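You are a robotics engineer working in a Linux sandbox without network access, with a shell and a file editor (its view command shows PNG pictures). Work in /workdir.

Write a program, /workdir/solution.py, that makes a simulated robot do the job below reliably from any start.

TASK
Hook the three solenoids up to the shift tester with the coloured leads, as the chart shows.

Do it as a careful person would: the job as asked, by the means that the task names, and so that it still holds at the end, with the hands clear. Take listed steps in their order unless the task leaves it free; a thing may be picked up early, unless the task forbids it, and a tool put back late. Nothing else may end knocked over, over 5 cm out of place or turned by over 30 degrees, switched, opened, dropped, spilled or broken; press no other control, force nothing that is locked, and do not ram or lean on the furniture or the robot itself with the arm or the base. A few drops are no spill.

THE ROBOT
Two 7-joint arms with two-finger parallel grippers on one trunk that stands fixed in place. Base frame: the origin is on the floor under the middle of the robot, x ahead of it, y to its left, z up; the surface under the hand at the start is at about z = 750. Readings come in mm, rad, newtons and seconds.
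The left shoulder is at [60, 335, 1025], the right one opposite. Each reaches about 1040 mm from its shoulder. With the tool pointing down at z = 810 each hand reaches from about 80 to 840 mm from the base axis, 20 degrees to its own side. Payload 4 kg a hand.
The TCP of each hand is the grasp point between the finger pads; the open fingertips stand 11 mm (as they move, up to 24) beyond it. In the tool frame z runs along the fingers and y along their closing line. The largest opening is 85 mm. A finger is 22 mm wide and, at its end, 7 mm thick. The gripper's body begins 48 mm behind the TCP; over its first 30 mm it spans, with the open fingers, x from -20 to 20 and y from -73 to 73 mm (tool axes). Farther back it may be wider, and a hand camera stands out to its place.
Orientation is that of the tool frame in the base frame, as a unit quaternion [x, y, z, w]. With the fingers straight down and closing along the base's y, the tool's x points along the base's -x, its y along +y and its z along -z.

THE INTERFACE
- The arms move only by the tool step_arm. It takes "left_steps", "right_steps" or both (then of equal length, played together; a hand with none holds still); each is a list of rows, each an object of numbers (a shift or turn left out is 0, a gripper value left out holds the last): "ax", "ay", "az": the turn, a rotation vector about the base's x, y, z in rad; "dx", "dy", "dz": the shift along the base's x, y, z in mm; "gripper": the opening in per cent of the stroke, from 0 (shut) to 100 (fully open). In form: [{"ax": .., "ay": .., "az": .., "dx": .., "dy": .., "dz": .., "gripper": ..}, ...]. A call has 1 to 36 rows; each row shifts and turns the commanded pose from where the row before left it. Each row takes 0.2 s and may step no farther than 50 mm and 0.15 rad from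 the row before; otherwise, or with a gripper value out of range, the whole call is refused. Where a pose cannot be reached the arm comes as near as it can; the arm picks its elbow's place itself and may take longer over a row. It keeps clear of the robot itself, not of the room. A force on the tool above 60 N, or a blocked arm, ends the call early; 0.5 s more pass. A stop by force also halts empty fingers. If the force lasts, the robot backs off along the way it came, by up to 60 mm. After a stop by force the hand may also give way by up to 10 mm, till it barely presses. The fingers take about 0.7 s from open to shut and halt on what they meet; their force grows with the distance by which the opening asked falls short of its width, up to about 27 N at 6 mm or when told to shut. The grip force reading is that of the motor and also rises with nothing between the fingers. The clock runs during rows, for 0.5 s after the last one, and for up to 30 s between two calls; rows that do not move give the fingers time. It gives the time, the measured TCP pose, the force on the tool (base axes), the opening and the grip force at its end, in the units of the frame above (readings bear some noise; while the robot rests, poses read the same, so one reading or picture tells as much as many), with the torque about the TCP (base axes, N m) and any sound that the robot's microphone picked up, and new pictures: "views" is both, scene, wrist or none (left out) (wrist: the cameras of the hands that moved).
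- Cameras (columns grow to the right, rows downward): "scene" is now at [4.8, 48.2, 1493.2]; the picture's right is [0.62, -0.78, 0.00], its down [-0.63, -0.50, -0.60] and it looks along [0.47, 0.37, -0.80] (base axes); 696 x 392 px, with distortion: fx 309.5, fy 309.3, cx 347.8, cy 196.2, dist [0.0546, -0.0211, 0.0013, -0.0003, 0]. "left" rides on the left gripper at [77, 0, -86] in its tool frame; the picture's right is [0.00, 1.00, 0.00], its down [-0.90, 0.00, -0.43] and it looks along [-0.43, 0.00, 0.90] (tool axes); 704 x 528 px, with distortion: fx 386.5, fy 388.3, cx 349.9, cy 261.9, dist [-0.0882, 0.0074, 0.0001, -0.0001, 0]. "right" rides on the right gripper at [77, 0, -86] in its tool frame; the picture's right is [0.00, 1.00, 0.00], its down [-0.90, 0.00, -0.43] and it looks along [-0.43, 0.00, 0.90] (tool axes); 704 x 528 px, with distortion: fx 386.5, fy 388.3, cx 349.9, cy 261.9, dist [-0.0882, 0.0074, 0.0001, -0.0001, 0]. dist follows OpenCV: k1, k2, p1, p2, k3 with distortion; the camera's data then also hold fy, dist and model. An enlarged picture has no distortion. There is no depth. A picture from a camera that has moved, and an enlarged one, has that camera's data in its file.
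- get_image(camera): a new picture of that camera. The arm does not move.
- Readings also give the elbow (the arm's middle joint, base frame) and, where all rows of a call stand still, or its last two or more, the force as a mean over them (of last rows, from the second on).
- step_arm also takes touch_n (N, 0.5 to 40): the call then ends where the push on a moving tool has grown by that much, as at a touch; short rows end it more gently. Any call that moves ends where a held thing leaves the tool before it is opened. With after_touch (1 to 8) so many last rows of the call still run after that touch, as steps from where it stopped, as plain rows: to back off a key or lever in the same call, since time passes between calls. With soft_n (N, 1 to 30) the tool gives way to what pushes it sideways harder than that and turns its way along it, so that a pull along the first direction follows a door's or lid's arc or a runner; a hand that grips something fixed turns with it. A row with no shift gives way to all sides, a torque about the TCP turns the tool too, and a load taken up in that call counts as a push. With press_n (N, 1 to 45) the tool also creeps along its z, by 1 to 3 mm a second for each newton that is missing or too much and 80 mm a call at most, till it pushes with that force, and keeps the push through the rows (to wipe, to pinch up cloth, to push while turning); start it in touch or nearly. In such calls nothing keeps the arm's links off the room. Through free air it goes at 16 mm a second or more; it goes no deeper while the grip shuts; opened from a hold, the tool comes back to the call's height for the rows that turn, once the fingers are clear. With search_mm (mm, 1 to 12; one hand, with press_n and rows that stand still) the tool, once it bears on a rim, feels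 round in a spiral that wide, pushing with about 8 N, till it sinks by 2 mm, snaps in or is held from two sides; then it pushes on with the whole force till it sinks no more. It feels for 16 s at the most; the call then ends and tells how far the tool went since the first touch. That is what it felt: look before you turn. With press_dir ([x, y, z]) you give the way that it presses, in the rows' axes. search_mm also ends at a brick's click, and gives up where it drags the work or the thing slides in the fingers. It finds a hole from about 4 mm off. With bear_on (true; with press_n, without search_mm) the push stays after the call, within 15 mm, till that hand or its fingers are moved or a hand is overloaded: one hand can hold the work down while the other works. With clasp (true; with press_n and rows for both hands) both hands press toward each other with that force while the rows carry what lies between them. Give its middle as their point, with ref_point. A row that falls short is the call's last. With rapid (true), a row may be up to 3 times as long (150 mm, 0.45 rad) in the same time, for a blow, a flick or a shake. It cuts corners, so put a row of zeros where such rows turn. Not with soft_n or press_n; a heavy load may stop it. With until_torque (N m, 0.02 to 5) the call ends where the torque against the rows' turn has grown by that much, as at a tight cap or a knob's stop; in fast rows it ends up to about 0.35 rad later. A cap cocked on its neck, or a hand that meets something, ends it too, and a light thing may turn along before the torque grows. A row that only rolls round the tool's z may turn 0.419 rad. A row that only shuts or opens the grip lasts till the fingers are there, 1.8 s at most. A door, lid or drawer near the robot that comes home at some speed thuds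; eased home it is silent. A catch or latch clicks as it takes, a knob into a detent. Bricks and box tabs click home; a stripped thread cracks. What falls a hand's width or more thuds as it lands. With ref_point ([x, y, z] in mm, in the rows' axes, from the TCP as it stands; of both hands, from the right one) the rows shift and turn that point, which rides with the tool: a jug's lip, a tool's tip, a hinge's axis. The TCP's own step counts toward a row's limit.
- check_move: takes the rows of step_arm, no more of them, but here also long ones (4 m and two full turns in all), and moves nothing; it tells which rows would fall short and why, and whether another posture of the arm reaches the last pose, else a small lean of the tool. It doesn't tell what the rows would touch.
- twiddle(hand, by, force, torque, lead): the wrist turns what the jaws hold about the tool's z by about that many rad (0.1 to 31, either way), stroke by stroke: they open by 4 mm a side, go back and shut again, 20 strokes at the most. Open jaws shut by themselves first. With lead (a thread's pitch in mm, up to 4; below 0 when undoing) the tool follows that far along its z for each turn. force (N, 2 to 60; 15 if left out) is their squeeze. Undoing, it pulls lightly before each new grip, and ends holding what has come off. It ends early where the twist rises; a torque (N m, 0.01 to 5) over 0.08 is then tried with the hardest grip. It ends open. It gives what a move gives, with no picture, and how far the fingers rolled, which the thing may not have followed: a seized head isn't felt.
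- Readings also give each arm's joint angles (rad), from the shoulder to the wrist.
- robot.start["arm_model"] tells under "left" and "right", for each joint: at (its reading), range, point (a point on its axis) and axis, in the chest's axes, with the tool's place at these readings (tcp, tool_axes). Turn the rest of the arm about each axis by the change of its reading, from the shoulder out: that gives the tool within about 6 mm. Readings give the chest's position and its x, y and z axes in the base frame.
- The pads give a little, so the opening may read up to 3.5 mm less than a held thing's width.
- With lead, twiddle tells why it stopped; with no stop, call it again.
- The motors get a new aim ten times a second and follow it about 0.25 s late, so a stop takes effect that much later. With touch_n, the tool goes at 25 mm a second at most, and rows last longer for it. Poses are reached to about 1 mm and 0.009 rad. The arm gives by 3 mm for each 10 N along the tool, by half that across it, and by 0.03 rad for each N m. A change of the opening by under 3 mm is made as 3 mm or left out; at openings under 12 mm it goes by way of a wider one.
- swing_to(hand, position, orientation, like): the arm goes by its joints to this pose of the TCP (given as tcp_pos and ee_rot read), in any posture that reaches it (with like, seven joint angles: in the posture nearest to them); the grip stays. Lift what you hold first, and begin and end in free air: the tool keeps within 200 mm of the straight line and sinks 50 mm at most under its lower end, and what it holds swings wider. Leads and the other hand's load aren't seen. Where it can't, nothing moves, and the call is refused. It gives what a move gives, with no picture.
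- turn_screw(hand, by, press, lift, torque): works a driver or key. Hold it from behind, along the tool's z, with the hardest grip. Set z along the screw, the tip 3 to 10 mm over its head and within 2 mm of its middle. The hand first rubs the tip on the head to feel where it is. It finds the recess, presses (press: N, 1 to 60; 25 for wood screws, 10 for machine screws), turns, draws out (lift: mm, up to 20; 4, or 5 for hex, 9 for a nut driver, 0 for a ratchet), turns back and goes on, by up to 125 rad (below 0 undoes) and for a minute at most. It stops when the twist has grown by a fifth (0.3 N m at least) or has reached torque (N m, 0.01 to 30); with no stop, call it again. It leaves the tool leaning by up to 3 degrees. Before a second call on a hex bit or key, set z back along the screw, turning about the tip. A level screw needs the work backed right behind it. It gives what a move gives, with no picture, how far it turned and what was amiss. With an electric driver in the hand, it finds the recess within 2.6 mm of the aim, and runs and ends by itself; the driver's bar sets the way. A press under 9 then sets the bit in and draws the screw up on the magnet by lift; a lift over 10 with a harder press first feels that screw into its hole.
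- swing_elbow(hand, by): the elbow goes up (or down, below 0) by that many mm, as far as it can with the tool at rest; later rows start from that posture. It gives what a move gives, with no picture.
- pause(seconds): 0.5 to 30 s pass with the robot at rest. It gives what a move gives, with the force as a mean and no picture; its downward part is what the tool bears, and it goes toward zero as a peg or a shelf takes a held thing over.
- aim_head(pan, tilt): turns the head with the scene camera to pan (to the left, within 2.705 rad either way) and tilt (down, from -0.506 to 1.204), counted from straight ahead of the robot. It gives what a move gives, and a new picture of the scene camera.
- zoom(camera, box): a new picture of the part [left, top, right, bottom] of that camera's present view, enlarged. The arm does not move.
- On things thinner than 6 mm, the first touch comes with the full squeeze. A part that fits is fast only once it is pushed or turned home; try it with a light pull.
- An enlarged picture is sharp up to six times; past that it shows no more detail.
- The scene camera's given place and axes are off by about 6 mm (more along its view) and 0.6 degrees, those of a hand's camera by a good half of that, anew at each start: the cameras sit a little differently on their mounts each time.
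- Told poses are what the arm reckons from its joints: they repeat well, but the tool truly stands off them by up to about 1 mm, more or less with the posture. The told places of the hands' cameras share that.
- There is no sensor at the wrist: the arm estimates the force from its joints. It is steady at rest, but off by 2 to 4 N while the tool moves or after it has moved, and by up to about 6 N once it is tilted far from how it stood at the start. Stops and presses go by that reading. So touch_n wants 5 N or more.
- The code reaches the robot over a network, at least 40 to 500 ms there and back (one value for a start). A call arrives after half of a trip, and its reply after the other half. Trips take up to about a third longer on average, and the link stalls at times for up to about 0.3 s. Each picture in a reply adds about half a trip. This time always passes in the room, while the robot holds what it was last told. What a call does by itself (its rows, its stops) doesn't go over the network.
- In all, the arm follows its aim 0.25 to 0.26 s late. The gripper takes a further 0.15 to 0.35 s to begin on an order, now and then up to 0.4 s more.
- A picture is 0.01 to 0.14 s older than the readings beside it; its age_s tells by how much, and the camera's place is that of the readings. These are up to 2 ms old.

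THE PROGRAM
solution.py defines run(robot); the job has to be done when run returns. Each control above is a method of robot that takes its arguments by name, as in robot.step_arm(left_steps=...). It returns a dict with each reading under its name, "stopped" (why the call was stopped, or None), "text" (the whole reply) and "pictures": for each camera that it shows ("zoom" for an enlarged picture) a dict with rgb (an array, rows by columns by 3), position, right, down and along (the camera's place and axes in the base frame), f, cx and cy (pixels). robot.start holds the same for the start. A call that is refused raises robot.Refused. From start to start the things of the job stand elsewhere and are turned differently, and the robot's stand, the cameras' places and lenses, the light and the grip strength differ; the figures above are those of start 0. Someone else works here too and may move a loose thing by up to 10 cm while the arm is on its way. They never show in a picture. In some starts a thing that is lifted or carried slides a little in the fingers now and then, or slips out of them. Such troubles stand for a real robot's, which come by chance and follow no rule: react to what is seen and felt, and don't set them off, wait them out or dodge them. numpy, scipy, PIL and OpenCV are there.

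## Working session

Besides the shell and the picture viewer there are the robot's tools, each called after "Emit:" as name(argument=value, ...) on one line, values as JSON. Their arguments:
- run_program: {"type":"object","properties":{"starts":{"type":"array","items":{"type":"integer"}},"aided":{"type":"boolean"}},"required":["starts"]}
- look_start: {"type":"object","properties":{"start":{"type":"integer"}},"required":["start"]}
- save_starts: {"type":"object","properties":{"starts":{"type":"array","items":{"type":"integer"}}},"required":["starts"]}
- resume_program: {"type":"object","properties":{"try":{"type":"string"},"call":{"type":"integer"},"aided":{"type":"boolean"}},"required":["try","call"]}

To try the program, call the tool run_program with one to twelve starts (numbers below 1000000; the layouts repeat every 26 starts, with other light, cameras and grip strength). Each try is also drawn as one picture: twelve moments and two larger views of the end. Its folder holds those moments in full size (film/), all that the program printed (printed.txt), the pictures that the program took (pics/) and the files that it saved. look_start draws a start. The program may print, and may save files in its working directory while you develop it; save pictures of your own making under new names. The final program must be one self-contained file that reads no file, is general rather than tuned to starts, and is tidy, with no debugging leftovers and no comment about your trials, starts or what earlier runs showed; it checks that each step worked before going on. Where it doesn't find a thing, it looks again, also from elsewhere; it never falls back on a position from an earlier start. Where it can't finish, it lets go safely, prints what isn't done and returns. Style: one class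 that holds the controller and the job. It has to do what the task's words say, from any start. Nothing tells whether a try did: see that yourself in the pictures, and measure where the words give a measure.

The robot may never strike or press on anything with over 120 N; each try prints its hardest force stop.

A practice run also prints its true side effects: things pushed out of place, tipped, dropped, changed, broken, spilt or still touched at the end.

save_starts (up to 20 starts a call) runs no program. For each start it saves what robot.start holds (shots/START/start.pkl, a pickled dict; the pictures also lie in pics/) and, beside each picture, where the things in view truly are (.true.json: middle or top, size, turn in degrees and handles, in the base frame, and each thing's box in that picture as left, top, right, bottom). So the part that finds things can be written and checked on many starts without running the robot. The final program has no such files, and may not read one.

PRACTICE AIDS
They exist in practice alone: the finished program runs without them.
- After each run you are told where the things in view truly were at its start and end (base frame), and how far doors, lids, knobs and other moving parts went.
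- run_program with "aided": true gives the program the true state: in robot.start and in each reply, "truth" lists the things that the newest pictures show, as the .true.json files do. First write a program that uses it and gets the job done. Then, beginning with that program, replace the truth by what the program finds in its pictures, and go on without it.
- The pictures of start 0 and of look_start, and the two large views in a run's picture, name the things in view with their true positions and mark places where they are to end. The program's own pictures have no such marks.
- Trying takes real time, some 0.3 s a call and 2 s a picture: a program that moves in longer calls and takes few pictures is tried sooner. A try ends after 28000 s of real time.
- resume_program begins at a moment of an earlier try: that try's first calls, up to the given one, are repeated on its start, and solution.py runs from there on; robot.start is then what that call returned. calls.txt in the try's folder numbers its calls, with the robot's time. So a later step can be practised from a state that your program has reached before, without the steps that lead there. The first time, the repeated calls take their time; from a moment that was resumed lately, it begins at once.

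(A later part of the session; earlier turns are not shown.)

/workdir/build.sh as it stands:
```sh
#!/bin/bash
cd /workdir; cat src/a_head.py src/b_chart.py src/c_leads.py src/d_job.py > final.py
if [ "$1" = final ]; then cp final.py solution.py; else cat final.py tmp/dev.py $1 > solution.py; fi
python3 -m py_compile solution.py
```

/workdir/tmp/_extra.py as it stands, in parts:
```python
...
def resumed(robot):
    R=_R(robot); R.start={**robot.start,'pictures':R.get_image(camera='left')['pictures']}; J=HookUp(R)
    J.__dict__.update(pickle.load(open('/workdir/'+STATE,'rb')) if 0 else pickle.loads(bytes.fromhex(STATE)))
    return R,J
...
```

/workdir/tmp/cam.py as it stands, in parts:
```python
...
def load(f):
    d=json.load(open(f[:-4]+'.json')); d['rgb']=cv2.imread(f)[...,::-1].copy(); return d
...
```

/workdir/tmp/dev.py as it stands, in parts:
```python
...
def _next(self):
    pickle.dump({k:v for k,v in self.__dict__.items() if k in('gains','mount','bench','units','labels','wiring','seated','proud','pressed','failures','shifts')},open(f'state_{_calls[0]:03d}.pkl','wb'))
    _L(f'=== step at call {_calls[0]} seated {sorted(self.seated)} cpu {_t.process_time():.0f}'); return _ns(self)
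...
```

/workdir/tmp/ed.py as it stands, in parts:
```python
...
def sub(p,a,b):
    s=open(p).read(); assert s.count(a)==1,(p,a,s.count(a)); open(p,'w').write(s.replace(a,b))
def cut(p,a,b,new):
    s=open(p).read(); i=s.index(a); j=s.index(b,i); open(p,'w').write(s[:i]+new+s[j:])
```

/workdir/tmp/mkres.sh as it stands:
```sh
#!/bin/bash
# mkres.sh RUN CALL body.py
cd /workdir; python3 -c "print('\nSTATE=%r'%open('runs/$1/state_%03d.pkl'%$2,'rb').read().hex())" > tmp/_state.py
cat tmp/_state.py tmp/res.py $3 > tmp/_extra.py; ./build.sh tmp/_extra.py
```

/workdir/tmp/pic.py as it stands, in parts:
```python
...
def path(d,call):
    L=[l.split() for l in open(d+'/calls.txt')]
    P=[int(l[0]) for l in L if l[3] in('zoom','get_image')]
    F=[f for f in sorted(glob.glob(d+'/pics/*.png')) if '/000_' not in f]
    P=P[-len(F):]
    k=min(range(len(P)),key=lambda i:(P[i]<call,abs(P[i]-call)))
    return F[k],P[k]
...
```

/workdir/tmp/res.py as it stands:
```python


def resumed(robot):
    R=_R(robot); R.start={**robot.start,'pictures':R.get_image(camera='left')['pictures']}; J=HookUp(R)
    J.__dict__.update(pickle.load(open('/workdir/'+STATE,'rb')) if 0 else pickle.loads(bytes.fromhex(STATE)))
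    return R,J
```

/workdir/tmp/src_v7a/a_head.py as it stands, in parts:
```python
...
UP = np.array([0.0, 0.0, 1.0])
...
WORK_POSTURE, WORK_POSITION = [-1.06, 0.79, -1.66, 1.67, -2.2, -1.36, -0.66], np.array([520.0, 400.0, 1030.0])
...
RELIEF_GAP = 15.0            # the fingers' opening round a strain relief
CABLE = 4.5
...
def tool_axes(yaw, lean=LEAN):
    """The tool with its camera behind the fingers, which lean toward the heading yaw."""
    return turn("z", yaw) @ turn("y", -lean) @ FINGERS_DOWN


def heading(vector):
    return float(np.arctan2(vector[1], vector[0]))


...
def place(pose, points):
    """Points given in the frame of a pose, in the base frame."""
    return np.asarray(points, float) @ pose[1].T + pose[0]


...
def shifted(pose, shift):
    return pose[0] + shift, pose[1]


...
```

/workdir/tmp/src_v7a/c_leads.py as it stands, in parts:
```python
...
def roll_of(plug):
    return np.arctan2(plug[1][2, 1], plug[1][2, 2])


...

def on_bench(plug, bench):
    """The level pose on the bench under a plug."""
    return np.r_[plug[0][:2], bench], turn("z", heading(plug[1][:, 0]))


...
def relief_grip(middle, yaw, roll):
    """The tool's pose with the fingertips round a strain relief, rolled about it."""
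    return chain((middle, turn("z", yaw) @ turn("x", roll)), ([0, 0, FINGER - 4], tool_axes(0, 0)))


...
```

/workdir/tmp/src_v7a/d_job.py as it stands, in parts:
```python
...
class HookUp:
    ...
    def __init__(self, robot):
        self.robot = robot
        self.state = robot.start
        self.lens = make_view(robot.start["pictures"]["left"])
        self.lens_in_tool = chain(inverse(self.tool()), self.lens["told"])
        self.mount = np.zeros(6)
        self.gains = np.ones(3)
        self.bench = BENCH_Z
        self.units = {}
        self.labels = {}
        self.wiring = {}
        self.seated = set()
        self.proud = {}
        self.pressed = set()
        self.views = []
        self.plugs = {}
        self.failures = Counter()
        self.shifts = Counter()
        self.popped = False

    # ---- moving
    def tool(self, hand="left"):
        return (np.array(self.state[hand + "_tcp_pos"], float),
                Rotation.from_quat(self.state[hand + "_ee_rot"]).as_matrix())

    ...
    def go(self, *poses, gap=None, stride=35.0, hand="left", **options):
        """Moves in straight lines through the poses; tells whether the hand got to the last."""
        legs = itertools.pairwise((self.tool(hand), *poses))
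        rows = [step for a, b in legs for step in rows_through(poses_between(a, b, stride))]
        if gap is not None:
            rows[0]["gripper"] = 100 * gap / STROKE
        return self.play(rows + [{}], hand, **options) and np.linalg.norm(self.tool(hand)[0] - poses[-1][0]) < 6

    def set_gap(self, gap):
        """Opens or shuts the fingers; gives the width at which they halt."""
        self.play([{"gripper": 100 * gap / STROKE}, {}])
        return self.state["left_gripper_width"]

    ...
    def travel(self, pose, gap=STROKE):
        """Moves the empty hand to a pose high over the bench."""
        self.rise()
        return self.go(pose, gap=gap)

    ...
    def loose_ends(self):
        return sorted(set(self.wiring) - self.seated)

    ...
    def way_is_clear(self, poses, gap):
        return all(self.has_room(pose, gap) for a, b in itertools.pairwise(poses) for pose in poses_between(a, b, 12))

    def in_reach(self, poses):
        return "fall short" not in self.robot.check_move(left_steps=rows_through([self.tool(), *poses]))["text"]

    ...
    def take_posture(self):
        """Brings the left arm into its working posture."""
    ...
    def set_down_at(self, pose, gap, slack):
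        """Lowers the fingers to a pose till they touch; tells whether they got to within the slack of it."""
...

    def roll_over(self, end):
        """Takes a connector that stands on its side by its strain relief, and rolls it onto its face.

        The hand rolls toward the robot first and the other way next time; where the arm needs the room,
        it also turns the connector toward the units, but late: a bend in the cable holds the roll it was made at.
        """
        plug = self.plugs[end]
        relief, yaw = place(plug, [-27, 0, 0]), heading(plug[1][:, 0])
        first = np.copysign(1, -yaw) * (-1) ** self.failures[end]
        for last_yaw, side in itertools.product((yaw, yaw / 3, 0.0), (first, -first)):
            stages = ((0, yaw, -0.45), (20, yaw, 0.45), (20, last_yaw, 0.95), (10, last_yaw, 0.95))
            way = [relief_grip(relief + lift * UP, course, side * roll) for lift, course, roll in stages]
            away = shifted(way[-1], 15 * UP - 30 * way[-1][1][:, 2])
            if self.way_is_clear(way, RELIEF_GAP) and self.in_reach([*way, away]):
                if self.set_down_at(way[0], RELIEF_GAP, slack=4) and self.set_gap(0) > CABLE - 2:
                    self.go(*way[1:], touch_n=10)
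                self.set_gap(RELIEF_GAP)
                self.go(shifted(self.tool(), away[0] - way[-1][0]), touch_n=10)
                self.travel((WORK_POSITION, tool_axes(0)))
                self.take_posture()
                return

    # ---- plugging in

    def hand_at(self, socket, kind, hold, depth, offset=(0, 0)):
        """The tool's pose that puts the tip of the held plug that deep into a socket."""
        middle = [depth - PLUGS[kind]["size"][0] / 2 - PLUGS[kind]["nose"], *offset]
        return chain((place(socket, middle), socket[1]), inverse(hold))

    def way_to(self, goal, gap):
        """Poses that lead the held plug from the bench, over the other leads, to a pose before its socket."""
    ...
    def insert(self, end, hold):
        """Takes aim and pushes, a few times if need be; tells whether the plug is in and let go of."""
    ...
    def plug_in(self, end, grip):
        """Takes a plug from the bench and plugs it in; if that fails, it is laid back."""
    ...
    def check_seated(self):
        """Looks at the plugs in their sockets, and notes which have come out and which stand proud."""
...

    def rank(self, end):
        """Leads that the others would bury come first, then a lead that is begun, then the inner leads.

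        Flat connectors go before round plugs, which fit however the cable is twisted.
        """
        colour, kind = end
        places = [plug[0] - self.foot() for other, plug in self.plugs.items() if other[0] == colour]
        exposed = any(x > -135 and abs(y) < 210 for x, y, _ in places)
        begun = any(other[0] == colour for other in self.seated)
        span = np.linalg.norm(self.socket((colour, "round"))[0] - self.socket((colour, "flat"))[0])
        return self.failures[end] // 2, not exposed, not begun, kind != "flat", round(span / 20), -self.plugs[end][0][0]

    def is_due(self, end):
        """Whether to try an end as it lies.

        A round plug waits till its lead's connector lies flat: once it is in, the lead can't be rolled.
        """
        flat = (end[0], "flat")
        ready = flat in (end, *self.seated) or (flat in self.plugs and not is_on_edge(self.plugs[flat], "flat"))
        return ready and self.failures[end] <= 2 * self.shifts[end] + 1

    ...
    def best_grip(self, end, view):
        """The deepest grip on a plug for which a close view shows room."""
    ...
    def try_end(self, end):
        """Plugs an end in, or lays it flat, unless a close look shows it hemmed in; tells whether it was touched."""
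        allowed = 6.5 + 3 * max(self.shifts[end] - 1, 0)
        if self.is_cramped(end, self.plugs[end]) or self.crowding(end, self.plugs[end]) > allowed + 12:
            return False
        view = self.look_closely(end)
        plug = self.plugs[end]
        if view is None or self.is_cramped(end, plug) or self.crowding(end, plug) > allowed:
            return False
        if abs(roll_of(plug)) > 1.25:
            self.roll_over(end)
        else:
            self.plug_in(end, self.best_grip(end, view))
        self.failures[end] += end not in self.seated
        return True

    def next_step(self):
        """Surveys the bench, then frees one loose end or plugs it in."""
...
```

```bash
cd /workdir && cat > tmp/e1.py <<'EOF'
import sys; sys.path.insert(0,'tmp')
from ed import *
cut(D,'    def roll_over(self, end):','    # ---- plugging in','''    def roll_over(self, end):
        """Takes a connector that stands on its side by its strain relief, and rolls it onto its face.

        Where the arm needs the room, the hand also turns the connector toward the units, but late: a bend in the
        cable holds the roll that it was made at. One that has stood up again is rolled the other way,
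        with its cable hanging, and for a moment farther than flat.
        """
        plug, again = self.plugs[end], self.failures[end] > 0
        relief, yaw = place(plug, [-27, 0, 0]), heading(plug[1][:, 0])
        first = np.copysign(1, -yaw) * (-1) ** self.failures[end]
        for last_yaw, side in itertools.product((0.0, yaw / 3, yaw) if again else (yaw, yaw / 3, 0.0), (first, -first)):
            rolling = ([(130, yaw, 0.0), *((130, last_yaw, roll) for roll in (0.95, 1.4, 0.95))] if again
                       else [(20, yaw, 0.45), (20, last_yaw, 0.95)])
            way = [relief_grip(relief + lift * UP, course, side * roll)
                   for lift, course, roll in ((0, yaw, -0.45), *rolling, (10, last_yaw, 0.95))]
            away = shifted(way[-1], 15 * UP - 30 * way[-1][1][:, 2])
            if self.way_is_clear(way, RELIEF_GAP) and self.in_reach([*way, away]):
                if self.set_down_at(way[0], RELIEF_GAP, slack=4) and self.set_gap(0) > CABLE - 2:
                    self.go(*way[1:], touch_n=10)
                self.set_gap(RELIEF_GAP)
                self.go(shifted(self.tool(), away[0] - way[-1][0]), touch_n=10)
                self.travel((WORK_POSITION, tool_axes(0)))
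                self.take_posture()
                return

''')
EOF
cat tmp/ed.py; python3 tmp/e1.py; grep -n "def roll_over" -A32 src/d_job.py
```

```text
A,B,C,D=['/workdir/src/'+x for x in('a_head.py','b_chart.py','c_leads.py','d_job.py')]
def sub(p,a,b):
    s=open(p).read(); assert s.count(a)==1,(p,a,s.count(a)); open(p,'w').write(s.replace(a,b))
def cut(p,a,b,new):
    s=open(p).read(); i=s.index(a); j=s.index(b,i); open(p,'w').write(s[:i]+new+s[j:])
364:    def roll_over(self, end):
365-        """Takes a connector that stands on its side by its strain relief, and rolls it onto its face.
366-
367-        Where the arm needs the room, the hand also turns the connector toward the units, but late: a bend in the
368-        cable holds the roll that it was made at. One that has stood up again is rolled the other way,
369-        with its cable hanging, and for a moment farther than flat.
370-        """
371-        plug, again = self.plugs[end], self.failures[end] > 0
372-        relief, yaw = place(plug, [-27, 0, 0]), heading(plug[1][:, 0])
373-        first = np.copysign(1, -yaw) * (-1) ** self.failures[end]
374-        for last_yaw, side in itertools.product((0.0, yaw / 3, yaw) if again else (yaw, yaw / 3, 0.0), (first, -first)):
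375-            rolling = ([(130, yaw, 0.0), *((130, last_yaw, roll) for roll in (0.95, 1.4, 0.95))] if again
376-                       else [(20, yaw, 0.45), (20, last_yaw, 0.95)])
377-            way = [relief_grip(relief + lift * UP, course, side * roll)
378-                   for lift, course, roll in ((0, yaw, -0.45), *rolling, (10, last_yaw, 0.95))]
379-            away = shifted(way[-1], 15 * UP - 30 * way[-1][1][:, 2])
380-            if self.way_is_clear(way, RELIEF_GAP) and self.in_reach([*way, away]):
381-                if self.set_down_at(way[0], RELIEF_GAP, slack=4) and self.set_gap(0) > CABLE - 2:
382-                    self.go(*way[1:], touch_n=10)
383-                self.set_gap(RELIEF_GAP)
384-                self.go(shifted(self.tool(), away[0] - way[-1][0]), touch_n=10)
385-                self.travel((WORK_POSITION, tool_axes(0)))
386-                self.take_posture()
387-                return
388-
389-    # ---- plugging in
390-
391-    def hand_at(self, socket, kind, hold, depth, offset=(0, 0)):
392-        """The tool's pose that puts the tip of the held plug that deep into a socket."""
393-        middle = [depth - PLUGS[kind]["size"][0] / 2 - PLUGS[kind]["nose"], *offset]
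394-        return chain((place(socket, middle), socket[1]), inverse(hold))
395-
396-    def way_to(self, goal, gap):
```

```bash
cd /workdir && python3 -c "
import pickle
s=pickle.load(open('runs/030_start104/state_000.pkl','rb')); print({k:v for k,v in s.items() if k in('seated','failures','shifts','proud')})"
cat > tmp/x14.py <<'EOF'
def run(robot):
    R,J=resumed(robot); J.failures[('red','flat')]=1
    for _ in range(6):
        if J.loose_ends(): J.next_step()
    J.check_seated(); print(J.loose_ends())
EOF
tmp/mkres.sh 030_start104 0 tmp/x14.py; ls runs | tail -16
```

```text
{'seated': {('yellow', 'flat'), ('yellow', 'round'), ('blue', 'flat'), ('blue', 'round')}, 'failures': Counter(), 'shifts': Counter()}
030_start114
030_start115
031_start104
032_start104
033_start104
034_start104
035_start104
036_start104
037_start104
038_start104
039_start104
040_start110
041_start110
042_start104
043_start104
044_start104
```

Emit:
resume_program(try="runs/030_start104", call=326)

```text
start 104: the program ran to its end; ended at 772 s after 143 calls; force stops 0; side effects: none; picture: runs/045_start104/film.png
truly, at the start (base frame, mm): red test lead middle [593.0, 517.0, 753.0]; red round-pin plug middle [538.0, 719.0, 757.0], turned 12.0 degrees; red flat connector middle [649.0, 316.0, 757.0], turned -168.0 degrees; yellow test lead middle [598.0, 385.0, 754.0]; yellow round-pin plug middle [629.0, 593.0, 757.0], turned -10.0 degrees; yellow flat connector middle [574.0, 176.0, 757.0], turned 173.0 degrees; blue test lead middle [552.0, 383.0, 753.0]; blue round-pin plug middle [594.0, 586.0, 758.0], turned -18.0 degrees; blue flat connector middle [534.0, 174.0, 757.0], turned 176.0 degrees; scored rotor middle [570.0, -30.0, 787.0], turned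 -90.0 degrees; flange nut middle [550.0, -160.0, 801.0], turned -90.0 degrees; pump cover middle [550.0, -210.0, 799.0], turned -90.0 degrees; new rotor middle [550.0, -210.0, 796.0], turned -90.0 degrees
truly, at the end (base frame, mm): red test lead middle [533.0, 441.0, 768.0]; red round-pin plug middle [645.0, 589.0, 798.0], turned 145.0 degrees; red flat connector middle [521.0, 275.0, 760.0], turned -69.0 degrees; yellow test lead middle [562.0, 410.0, 772.0]; yellow round-pin plug middle [646.0, 545.0, 798.0], turned -90.0 degrees; yellow flat connector middle [645.0, 270.0, 798.0], turned -90.0 degrees; blue test lead middle [540.0, 441.0, 774.0]; blue round-pin plug middle [646.0, 500.0, 798.0], turned -90.0 degrees; blue flat connector middle [645.0, 360.0, 798.0], turned -90.0 degrees; hook-up chart middle [889.0, 419.0, 908.0], turned -91.0 degrees; scored rotor middle [570.0, -30.0, 787.0], turned -90.0 degrees; pump cover middle [550.0, -210.0, 799.0], turned -90.0 degrees; scrap tray middle [570.0, -410.0, 766.0], turned -90.0 degrees; new rotor middle [550.0, -210.0, 796.0], turned -90.0 degrees; flange nut middle [550.0, -160.0, 801.0], turned -90.0 degrees
[('red', 'flat')]
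```

```bash
cd /workdir && grep -v "^ *#\|fit <\|socket " runs/045_start104/log.txt | cut -c1-220 | head -120
```

```text
=== step at call 1 seated [('blue', 'flat'), ('blue', 'round'), ('yellow', 'flat'), ('yellow', 'round')] cpu 1
> survey  
  > look_closely (red, flat) 
  < look_closely view <[525.2, 312.4, 758.6] ypr[-0.822, 0.0, 1.571]> crowd 1
< survey view view view view {('red', 'round'):<[517.1, 719.1, 756.1] ypr[1.78, 0.0, 0.0]>, ('red', 'flat'):<[525.2, 312.4, 758.6] ypr[-0.822, 0.0, 1.571]>} 
> try_end (red, flat) <[525.2, 312.4, 758.6] ypr[-0.822, 0.0, 1.571]>
  > look_closely (red, flat) 
  < look_closely view <[525.1, 312.4, 759.1] ypr[-0.882, 0.0, 1.473]> crowd 1
  > roll_over (red, flat) <[525.1, 312.4, 759.1] ypr[-0.882, 0.0, 1.473]>
  < roll_over None 
< try_end True <[525.1, 312.4, 759.1] ypr[-0.882, 0.0, 1.473]> crowd 1
=== step at call 23 seated [('blue', 'flat'), ('blue', 'round'), ('yellow', 'flat'), ('yellow', 'round')] cpu 4
> survey  
  > look_closely (red, flat) 
  < look_closely view <[521.0, 280.4, 759.1] ypr[-0.542, 0.0, 1.473]> crowd 0
< survey view view view view {('red', 'round'):<[535.1, 665.0, 756.1] ypr[1.88, 0.0, 0.0]>, ('red', 'flat'):<[521.0, 280.4, 759.1] ypr[-0.542, 0.0, 1.473]>} 
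> nudge (red, flat) <[521.0, 280.4, 759.1] ypr[-0.542, 0.0, 1.473]>
  > look_closely (red, flat) 
  < look_closely view <[520.9, 280.1, 759.1] ypr[-0.542, 0.0, 1.473]> crowd 0
< nudge True 
=== step at call 39 seated [('blue', 'flat'), ('blue', 'round'), ('yellow', 'flat'), ('yellow', 'round')] cpu 7
> survey  
  > look_closely (red, flat) 
  < look_closely view <[518.7, 272.4, 759.1] ypr[-0.542, 0.0, 1.473]> crowd 0
< survey view view view view {('red', 'round'):<[536.0, 663.4, 756.1] ypr[1.72, 0.0, 0.0]>, ('red', 'flat'):<[518.7, 272.4, 759.1] ypr[-0.542, 0.0, 1.473]>} 
> try_end (red, flat) <[518.7, 272.4, 759.1] ypr[-0.542, 0.0, 1.473]>
  > look_closely (red, flat) 
  < look_closely view <[518.6, 272.6, 759.1] ypr[-0.562, 0.0, 1.473]> crowd 0
  > roll_over (red, flat) <[518.6, 272.6, 759.1] ypr[-0.562, 0.0, 1.473]>
  < roll_over None 
< try_end True <[518.6, 272.6, 759.1] ypr[-0.562, 0.0, 1.473]> crowd 0
=== step at call 62 seated [('blue', 'flat'), ('blue', 'round'), ('yellow', 'flat'), ('yellow', 'round')] cpu 9
> survey  
< survey view view view {('red', 'round'):<[541.9, 619.6, 756.1] ypr[1.68, 0.0, 0.0]>, ('red', 'flat'):<[513.6, 237.7, 756.1] ypr[-0.302, 0.0, 0.0]>} 
> try_end (red, round) <[541.9, 619.6, 756.1] ypr[1.68, 0.0, 0.0]>
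  > look_closely (red, round) 
  < look_closely view <[542.1, 619.9, 756.1] ypr[1.68, 0.0, 0.0]> crowd 0
  > plug_in (red, round) <[543.2, 610.5, 775.6] ypr[-1.462, 0.26, 3.142]> <[542.1, 619.9, 756.1] ypr[1.68, 0.0, 0.0]>
    > take <[543.2, 610.5, 775.6] ypr[-1.462, 0.26, 3.142]> 15.00 
    < take True 
    > take_aim (red, round) <[-4.1, 0.0, 21.6] ypr[3.142, -0.26, 3.142]> 
      < see_held <[590.8, 588.7, 797.1] ypr[0.004, 0.001, -0.001]> 
    < take_aim (<[658.7, 589.5, 797.1] ypr[0.002, 0.0, 0.0]>, <[-3.9, -0.5, 21.0] ypr[-3.142, -0.26, -3.142]>) 
    > push_home <[658.7, 589.5, 797.1] ypr[0.002, 0.0, 0.0]> round -1.50 
    < push_home True 
  < plug_in True
< try_end True <[542.1, 619.9, 756.1] ypr[1.68, 0.0, 0.0]> crowd 0
=== step at call 101 seated [('blue', 'flat'), ('blue', 'round'), ('red', 'round'), ('yellow', 'flat'), ('yellow', 'round')] cpu 12
> survey  
< survey view view view {('red', 'flat'):<[518.7, 247.1, 758.6] ypr[-0.862, 0.0, 1.571]>} 
> try_end (red, flat) <[518.7, 247.1, 758.6] ypr[-0.862, 0.0, 1.571]>
  > look_closely (red, flat) 
  < look_closely view <[517.9, 248.4, 759.8] ypr[-0.782, 0.0, -1.276]> crowd 0
  > roll_over (red, flat) <[517.9, 248.4, 759.8] ypr[-0.782, 0.0, -1.276]>
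  < roll_over None 
< try_end True <[517.9, 248.4, 759.8] ypr[-0.782, 0.0, -1.276]> crowd 0
=== step at call 122 seated [('blue', 'flat'), ('blue', 'round'), ('red', 'round'), ('yellow', 'flat'), ('yellow', 'round')] cpu 13
> survey  
< survey view view view {('red', 'flat'):<[519.6, 268.4, 758.6] ypr[-0.162, 0.0, 1.571]>} 
> shift_aside (red, flat) <[519.6, 268.4, 758.6] ypr[-0.162, 0.0, 1.571]>
< shift_aside False 
> nudge (red, flat) <[519.6, 268.4, 758.6] ypr[-0.162, 0.0, 1.571]>
  > look_closely (red, flat) 
  < look_closely view <[519.1, 268.7, 759.1] ypr[-0.202, 0.0, 1.473]> crowd 0
< nudge True 
> check_seated  
  < stands_out 0.01 
  < stands_out 0.69 
  < stands_out 0.17 
  < stands_out 0.22 
  < stands_out 0.02 
< check_seated None 
```

View /workdir/runs/045_start104/film.png

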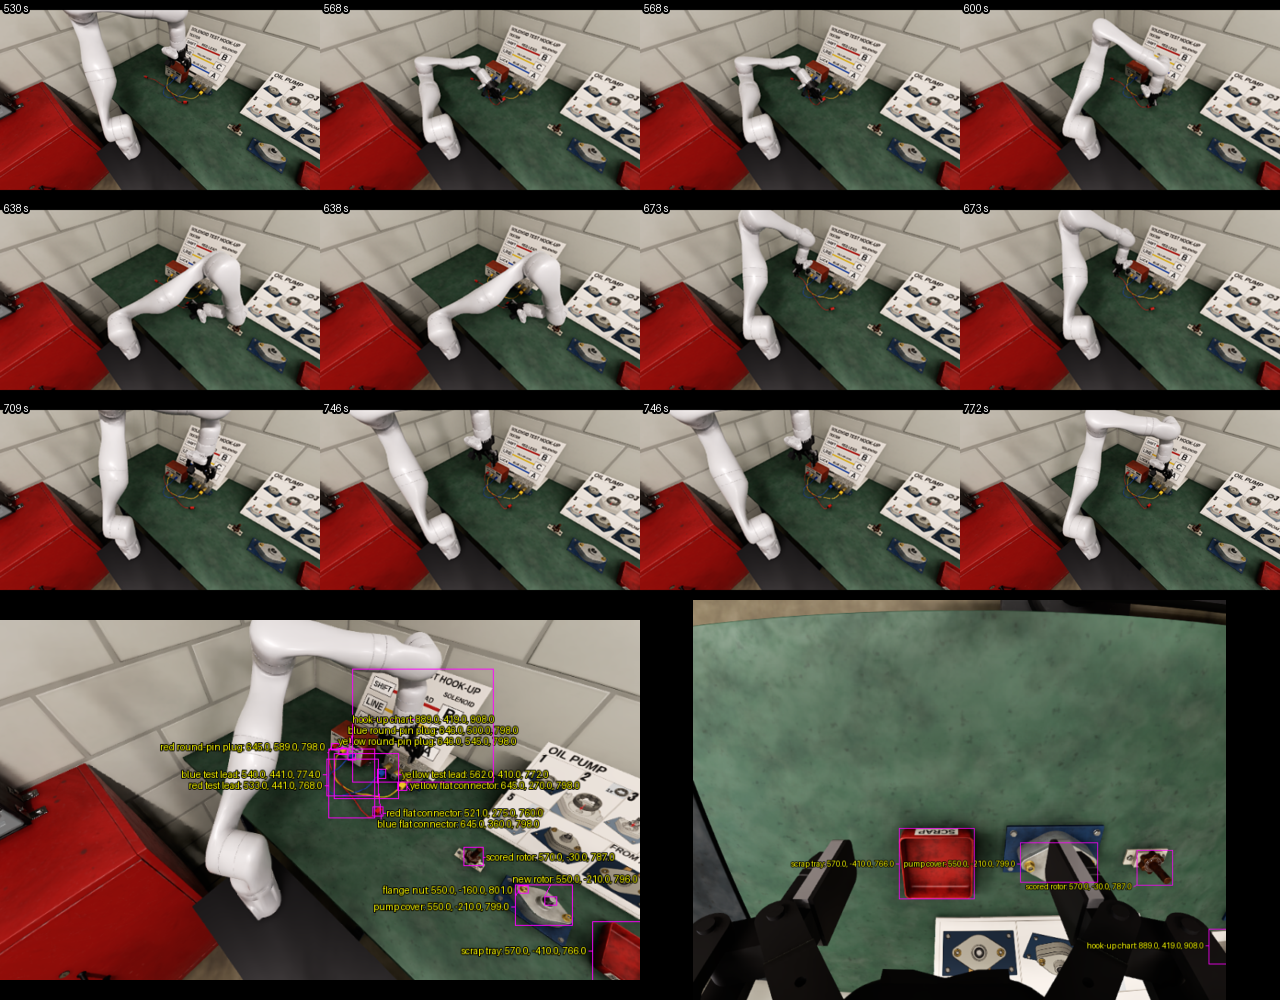

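```bash
cd /workdir && for f in runs/0[12]*/log.txt runs/03*/log.txt; do n=$(grep -c "> roll_over" $f); if [ $n -gt 0 ]; then echo $f; grep "> roll_over\|> plug_in\|< plug_in" $f | grep -A3 "roll_over" | sed 's/<\[[^>]*>\( <\)/\1/' | cut -c1-120 | head -12; fi; done 2>/dev/null | head -150
```

```text
runs/026_start63/log.txt
  > roll_over (blue, flat) <[549.4, 221.1, 760.2] ypr[-1.542, 0.0, 1.473]>
  > plug_in (blue, flat)  <[552.3, 219.9, 758.0] ypr[-1.442, 0.0, 0.098]>
  < plug_in False 
  > plug_in (blue, flat)  <[553.2, 218.8, 757.2] ypr[-1.382, 0.0, -0.0]>
runs/028_start52/log.txt
  > roll_over (red, flat) <[456.9, 323.1, 760.4] ypr[-1.962, 0.0, 1.571]>
  > plug_in (red, flat)  <[491.3, 303.9, 762.0] ypr[-0.802, -0.0, -0.884]>
  < plug_in True
  > plug_in (red, round)  <[546.3, 678.2, 757.9] ypr[1.5, 0.0, 0.0]>
runs/031_start104/log.txt
  > roll_over (red, flat) <[471.1, 315.6, 758.6] ypr[-1.762, 0.0, 1.571]>
  > plug_in (red, flat)  <[514.1, 330.8, 760.3] ypr[-1.062, 0.0, -0.884]>
  < plug_in False
```

```bash
cd /workdir && cat > tmp/e2.py <<'EOF'
import sys; sys.path.insert(0,'tmp')
from ed import *
cut(D,'    def roll_over(self, end):','            away = shifted(way[-1]','''    def roll_over(self, end):
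        """Takes a connector that stands on its side by its strain relief, and rolls it onto its face.

        Where the arm needs the room, the hand also turns the connector toward the units, but late: a bend in the
        cable holds the roll that it was made at. One that has stood up again is rolled with its cable hanging,
        and for a moment farther than flat.
        """
        plug, again = self.plugs[end], self.rolls[end] > 0
        relief, yaw = place(plug, [-27, 0, 0]), heading(plug[1][:, 0])
        first = np.copysign(1, -yaw) * (-1) ** (self.rolls[end] // 2)
        self.rolls[end] += 1
        for last_yaw, side in itertools.product((0, yaw / 3, yaw) if again else (yaw, yaw / 3, 0), (first, -first)):
            rolling = ([(130, yaw, 0), *((130, last_yaw, roll) for roll in (0.95, 1.4, 0.95))] if again
                       else [(20, yaw, 0.45), (20, last_yaw, 0.95)])
            way = [relief_grip(relief + lift * UP, course, side * roll)
                   for lift, course, roll in ((0, yaw, -0.45), *rolling, (10, last_yaw, 0.95))]
''')
sub(D,'''        self.shifts = Counter()
''','''        self.shifts = Counter()
        self.rolls = Counter()
''')
sub(D,'''    def rank(self, end):
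''','''    def setbacks(self, end):
        """How many tries at an end have come to nothing; rolls count while it still stands on its side."""
        return self.failures[end] + self.rolls[end] * is_on_side(self.plugs[end])

    def rank(self, end):
''')
sub(D,"return self.failures[end] // 2, not exposed","return self.setbacks(end) // 2, not exposed")
sub(D,"return ready and self.failures[end] <= 2","return ready and self.setbacks(end) <= 2")
sub(D,'''        if abs(roll_of(plug)) > 1.25:
            self.roll_over(end)
        else:
            self.plug_in(end, self.best_grip(end, view))
        self.failures[end] += end not in self.seated
''','''        if is_on_side(plug):
            self.roll_over(end)
        else:
            self.plug_in(end, self.best_grip(end, view))
            self.failures[end] += end not in self.seated
''')
sub(C,'''def on_bench(plug, bench):''','''def is_on_side(plug):
    """Whether a connector stands so upright that the fingers can't catch it at all."""
    return abs(roll_of(plug)) > 1.25


def on_bench(plug, bench):''')
EOF
python3 tmp/e2.py; sed -n 95,178p src/c_leads.py; awk 'length>120{print FILENAME": "FNR}' src/*.py
sed -i "s/'failures','shifts')}/'failures','shifts','rolls')}/" tmp/dev.py
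cat > tmp/x14.py <<'EOF'
def run(robot):
    R,J=resumed(robot); J.rolls[('red','flat')]=1
    for _ in range(7):
        if J.loose_ends(): J.next_step()
    J.check_seated(); print(J.loose_ends())
EOF
tmp/mkres.sh 030_start104 0 tmp/x14.py
```

```text
            choices = turn("z", np.arange(0, np.pi, 0.02)) @ turn("x", roll)
            plug, misfit = fit_plug(camera, body, body[:0], kind, middle, choices, [30, 30, 0.01, 0.1])
            fits.append((kind, plug, misfit + min(abs(roll), 0.6) * 100 / view["f"][0]))
    kind, plug, misfit = min(fits, key=lambda fit: fit[2])
    plug = max(plug, (plug[0], plug[1] @ turn("z", np.pi)), key=lambda pose: cable_share(view, colour, pose))
    return (kind, plug, misfit) if misfit < 1.0 and cable_share(view, colour, plug) > 0.04 else None


def see_held(view, colour, kind, guess):
    """The pose of the plug between the fingers, or None. Its sides are left out: they mirror in the pads."""
    body, relief = outlines(view, colour, guess[0])
    if relief is None:
        return None
    along, across, up = guess[1].T
    body, relief = body[np.abs(body @ across) < 0.3], relief[relief @ (along + up) > 0.4]
    pitches, rolls = turn("y", np.linspace(-0.3, 0.3, 121)), turn("x", np.linspace(-0.24, 0.24, 17))
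    choices = (guess[1] @ pitches[:, None] @ rolls).reshape(-1, 3, 3)
    plug, misfit = fit_plug(view["pose"][0], body, relief, kind, guess[0], choices, [8, 8, 8, 0.001])
    return plug if misfit < (0.3 if np.linalg.norm(plug[0] - guess[0]) < 4 else 0.12) else None


def stands_out(view, colour, kind, socket):
    """How far the plug of that colour is from home in a socket; endless if it doesn't show there."""
    home = (place(socket, [-PLUGS[kind]["size"][0] / 2, 0, 0]), socket[1])
    body, _ = outlines(view, colour, home[0])
    if body is None:
        return np.inf
    choices = home[1] @ turn("z", np.arange(-0.2, 0.2, 0.01))
    plug, misfit = fit_plug(view["pose"][0], body, body[:0], kind, home[0], choices, [10, 2, 0.1, 0.05])
    deeper, aside, _ = local(home, plug[0])
    return np.hypot(min(deeper, 0), aside) if misfit < 0.8 and deeper < 2.5 else np.inf


def extent(axes, kind, way):
    """How far the body of a plug with these axes extends along a direction."""
    edges = 2 * PLUGS[kind]["edge"]
    return np.abs(way @ axes) @ np.subtract(PLUGS[kind]["size"], edges) + edges


def roll_of(plug):
    return np.arctan2(plug[1][2, 1], plug[1][2, 2])


def is_on_edge(plug, kind):
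    """Whether a twisted cable holds a connector too steeply for the fingers to right it."""
    return kind == "flat" and abs(roll_of(plug)) > 0.5


def is_on_side(plug):
    """Whether a connector stands so upright that the fingers can't catch it at all."""
    return abs(roll_of(plug)) > 1.25


def on_bench(plug, bench):
    """The level pose on the bench under a plug."""
    return np.r_[plug[0][:2], bench], turn("z", heading(plug[1][:, 0]))


def plug_solids(plug, kind):
    """The boxes that a loose plug fills: its body with the nose, and its strain relief."""
    level = on_bench(plug, plug[0][2])
    x, y, z = (extent(plug[1], kind, way) / 2 for way in level[1].T)
    relief = (-RELIEF_RADIUS, RELIEF_RADIUS)
    return [(level, ((-x, x + PLUGS[kind]["nose"] / 2), (-y, y), (-z, z))),
            (level, ((-x - RELIEF_LENGTH, -x), relief, relief))]


def gripped(plug):
    """A plug's pose once the fingers have shut on it: they follow its roll only part of the way."""
    return plug[0], turn("z", heading(plug[1][:, 0])) @ turn("x", np.clip(roll_of(plug), -0.45, 0.45))


def plug_grip(plug, height):
    """The tool's pose with the fingers on both sides of a plug, well back from its face."""
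    return chain(gripped(plug), ([-9.5, 0, height], tool_axes(0)))


def edge_grip(plug, bench):
    """The tool's pose round a connector that its twisted cable holds on edge: one fingertip is on the bench."""
    pose = gripped(plug)
    height = FINGER + (bench - plug[0][2] + 21.5 * abs(np.sin(roll_of(pose)))) / np.cos(roll_of(pose))
    return chain(pose, ([-3.0, 0, height], tool_axes(0, 0)))
```

Emit:
resume_program(try="runs/030_start104", call=326)

```text
start 104: the program ran to its end; ended at 689 s after 106 calls; force stops 0; side effects: none; picture: runs/046_start104/film.png
truly, at the start (base frame, mm): red test lead middle [593.0, 517.0, 753.0]; red round-pin plug middle [538.0, 719.0, 757.0], turned 12.0 degrees; red flat connector middle [649.0, 316.0, 757.0], turned -168.0 degrees; yellow test lead middle [598.0, 385.0, 754.0]; yellow round-pin plug middle [629.0, 593.0, 757.0], turned -10.0 degrees; yellow flat connector middle [574.0, 176.0, 757.0], turned 173.0 degrees; blue test lead middle [552.0, 383.0, 753.0]; blue round-pin plug middle [594.0, 586.0, 758.0], turned -18.0 degrees; blue flat connector middle [534.0, 174.0, 757.0], turned 176.0 degrees; scored rotor middle [570.0, -30.0, 787.0], turned -90.0 degrees; flange nut middle [550.0, -160.0, 801.0], turned -90.0 degrees; pump cover middle [550.0, -210.0, 799.0], turned -90.0 degrees; new rotor middle [550.0, -210.0, 796.0], turned -90.0 degrees
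truly, at the end (base frame, mm): red test lead middle [563.0, 457.0, 783.0]; red round-pin plug middle [646.0, 590.0, 798.0], turned 47.0 degrees; red flat connector middle [645.0, 315.0, 798.0], turned 91.0 degrees; yellow test lead middle [561.0, 411.0, 776.0]; yellow round-pin plug middle [646.0, 545.0, 798.0], turned -90.0 degrees; yellow flat connector middle [645.0, 270.0, 798.0], turned -90.0 degrees; blue test lead middle [540.0, 442.0, 774.0]; blue round-pin plug middle [646.0, 500.0, 798.0], turned -90.0 degrees; blue flat connector middle [645.0, 360.0, 798.0], turned -90.0 degrees; hook-up chart middle [889.0, 419.0, 908.0], turned -91.0 degrees; scored rotor middle [570.0, -30.0, 787.0], turned -90.0 degrees; pump cover middle [550.0, -210.0, 799.0], turned -90.0 degrees; scrap tray middle [570.0, -410.0, 766.0], turned -90.0 degrees; new rotor middle [550.0, -210.0, 796.0], turned -90.0 degrees; flange nut middle [550.0, -160.0, 801.0], turned -90.0 degrees
[]
```

```bash
cd /workdir && grep -v "^ *#\|fit <\|socket " runs/046_start104/log.txt | cut -c1-200 | head -90
```

```text
=== step at call 1 seated [('blue', 'flat'), ('blue', 'round'), ('yellow', 'flat'), ('yellow', 'round')] cpu 1
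> survey  
  > look_closely (red, flat) 
  < look_closely view <[525.0, 312.1, 759.1] ypr[-0.862, 0.0, 1.473]> crowd 1
< survey view view view view {('red', 'round'):<[517.1, 719.1, 756.1] ypr[1.8, 0.0, 0.0]>, ('red', 'flat'):<[525.0, 312.1, 759.1] ypr[-0.862, 0.0, 1.473]>} 
> try_end (red, flat) <[525.0, 312.1, 759.1] ypr[-0.862, 0.0, 1.473]>
  > look_closely (red, flat) 
  < look_closely view <[525.4, 312.5, 758.6] ypr[-0.842, 0.0, 1.571]> crowd 1
  > roll_over (red, flat) <[525.4, 312.5, 758.6] ypr[-0.842, 0.0, 1.571]>
  < roll_over None 
< try_end True <[525.4, 312.5, 758.6] ypr[-0.842, 0.0, 1.571]> crowd 1
=== step at call 23 seated [('blue', 'flat'), ('blue', 'round'), ('yellow', 'flat'), ('yellow', 'round')] cpu 4
> survey  
< survey view view view {('red', 'round'):<[533.1, 657.9, 756.1] ypr[1.7, 0.0, 0.0]>, ('red', 'flat'):<[524.4, 249.7, 756.1] ypr[-0.842, 0.0, 0.0]>} 
> try_end (red, flat) <[524.4, 249.7, 756.1] ypr[-0.842, 0.0, 0.0]>
  > look_closely (red, flat) 
  < look_closely view <[523.4, 250.3, 759.9] ypr[-0.802, 0.0, -0.687]> crowd 0
  > plug_in (red, flat) <[528.1, 259.0, 779.5] ypr[2.34, 0.0, -2.692]> <[523.4, 250.3, 759.9] ypr[-0.802, 0.0, -0.687]>
    > take <[528.1, 259.0, 779.5] ypr[2.34, 0.0, -2.692]> 20.00 
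    < take True 
    > press_flat flat <[-3.0, -0.0, 22.6] ypr[3.142, 0.0, 3.142]> 
    < press_flat <[-3.0, -0.1, 20.7] ypr[3.14, -0.002, 3.136]> 
    > take_aim (red, flat) <[-3.0, -0.1, 20.7] ypr[3.14, -0.002, 3.136]> 
      < see_held <[590.8, 314.4, 797.7] ypr[-0.001, -0.005, 0.003]> 
    < take_aim (<[658.1, 314.8, 797.3] ypr[0.0, 0.0, 0.0]>, <[-1.7, -0.3, 20.5] ypr[3.14, 0.003, 3.136]>) 
    > push_home <[658.1, 314.8, 797.3] ypr[0.0, 0.0, 0.0]> flat -1.50 
    < push_home True 
  < plug_in True
< try_end True <[523.4, 250.3, 759.9] ypr[-0.802, 0.0, -0.687]> crowd 0
=== step at call 63 seated [('blue', 'flat'), ('blue', 'round'), ('red', 'flat'), ('yellow', 'flat'), ('yellow', 'round')] cpu 7
> survey  
< survey view view view {('red', 'round'):<[533.9, 654.7, 756.1] ypr[1.6, 0.0, 0.0]>} 
> try_end (red, round) <[533.9, 654.7, 756.1] ypr[1.6, 0.0, 0.0]>
  > look_closely (red, round) 
  < look_closely view <[533.6, 655.2, 756.1] ypr[1.6, 0.0, 0.0]> crowd 0
  > plug_in (red, round) <[533.9, 645.7, 775.6] ypr[-1.542, 0.26, 3.142]> <[533.6, 655.2, 756.1] ypr[1.6, 0.0, 0.0]>
    > take <[533.9, 645.7, 775.6] ypr[-1.542, 0.26, 3.142]> 15.00 
    < take True 
    > take_aim (red, round) <[-4.1, 0.0, 21.5] ypr[3.142, -0.26, 3.142]> 
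      < see_held <[590.8, 589.2, 796.8] ypr[0.002, -0.003, -0.0]> 
    < take_aim (<[658.7, 589.5, 796.9] ypr[0.002, 0.0, 0.0]>, <[-4.4, -0.7, 21.6] ypr[3.142, -0.26, 3.142]>) 
    > push_home <[658.7, 589.5, 796.9] ypr[0.002, 0.0, 0.0]> round -1.50 
    < push_home True 
  < plug_in True
< try_end True <[533.6, 655.2, 756.1] ypr[1.6, 0.0, 0.0]> crowd 0
> check_seated  
  < stands_out 0.13 
  < stands_out 0.00 
  < stands_out 0.30 
  < stands_out 0.25 
  < stands_out 0.06 
  < stands_out 0.00 
< check_seated None 
```

Emit:
resume_program(try="runs/039_start104", call=357)

```text
start 104: the program ran to its end; ended at 728 s after 104 calls; force stops 0; side effects: none; picture: runs/047_start104/film.png
truly, at the start (base frame, mm): red test lead middle [593.0, 517.0, 753.0]; red round-pin plug middle [538.0, 719.0, 757.0], turned 12.0 degrees; red flat connector middle [649.0, 316.0, 757.0], turned -168.0 degrees; yellow test lead middle [598.0, 385.0, 754.0]; yellow round-pin plug middle [629.0, 593.0, 757.0], turned -10.0 degrees; yellow flat connector middle [574.0, 176.0, 757.0], turned 173.0 degrees; blue test lead middle [552.0, 383.0, 753.0]; blue round-pin plug middle [594.0, 586.0, 758.0], turned -18.0 degrees; blue flat connector middle [534.0, 174.0, 757.0], turned 176.0 degrees; scored rotor middle [570.0, -30.0, 787.0], turned -90.0 degrees; flange nut middle [550.0, -160.0, 801.0], turned -90.0 degrees; pump cover middle [550.0, -210.0, 799.0], turned -90.0 degrees; new rotor middle [550.0, -210.0, 796.0], turned -90.0 degrees
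truly, at the end (base frame, mm): red test lead middle [562.0, 455.0, 786.0]; red round-pin plug middle [646.0, 590.0, 798.0], turned 24.0 degrees; red flat connector middle [645.0, 315.0, 798.0], turned 90.0 degrees; yellow test lead middle [561.0, 412.0, 777.0]; yellow round-pin plug middle [646.0, 545.0, 798.0], turned -90.0 degrees; yellow flat connector middle [645.0, 270.0, 798.0], turned -90.0 degrees; blue test lead middle [540.0, 441.0, 774.0]; blue round-pin plug middle [646.0, 500.0, 798.0], turned -90.0 degrees; blue flat connector middle [645.0, 360.0, 798.0], turned -90.0 degrees; hook-up chart middle [889.0, 419.0, 908.0], turned -91.0 degrees; scored rotor middle [570.0, -30.0, 787.0], turned -90.0 degrees; pump cover middle [550.0, -210.0, 799.0], turned -90.0 degrees; scrap tray middle [570.0, -410.0, 766.0], turned -90.0 degrees; new rotor middle [550.0, -210.0, 796.0], turned -90.0 degrees; flange nut middle [550.0, -160.0, 801.0], turned -90.0 degrees
[]
```

```bash
cd /workdir && grep "> roll_over\|plug_in\|stands_out\|> nudge\|> shift" runs/047_start104/log.txt | cut -c1-200 | head -60
```

```text
  > roll_over (red, flat) <[502.8, 222.7, 758.6] ypr[-0.322, 0.0, 1.571]>
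  > plug_in (red, flat) <[488.2, 200.0, 781.8] ypr[2.941, 0.24, -2.737]> <[494.4, 188.1, 758.7] ypr[-0.302, 0.0, -0.393]>
  < plug_in True
  > plug_in (red, round) <[549.3, 554.1, 775.6] ypr[-1.682, 0.26, 3.142]> <[550.4, 563.6, 756.1] ypr[1.46, 0.0, 0.0]>
  < plug_in True
  < stands_out 0.19 
  < stands_out 0.01 
  < stands_out 0.18 
  < stands_out 0.16 
  < stands_out 0.10 
  < stands_out 0.26 
```

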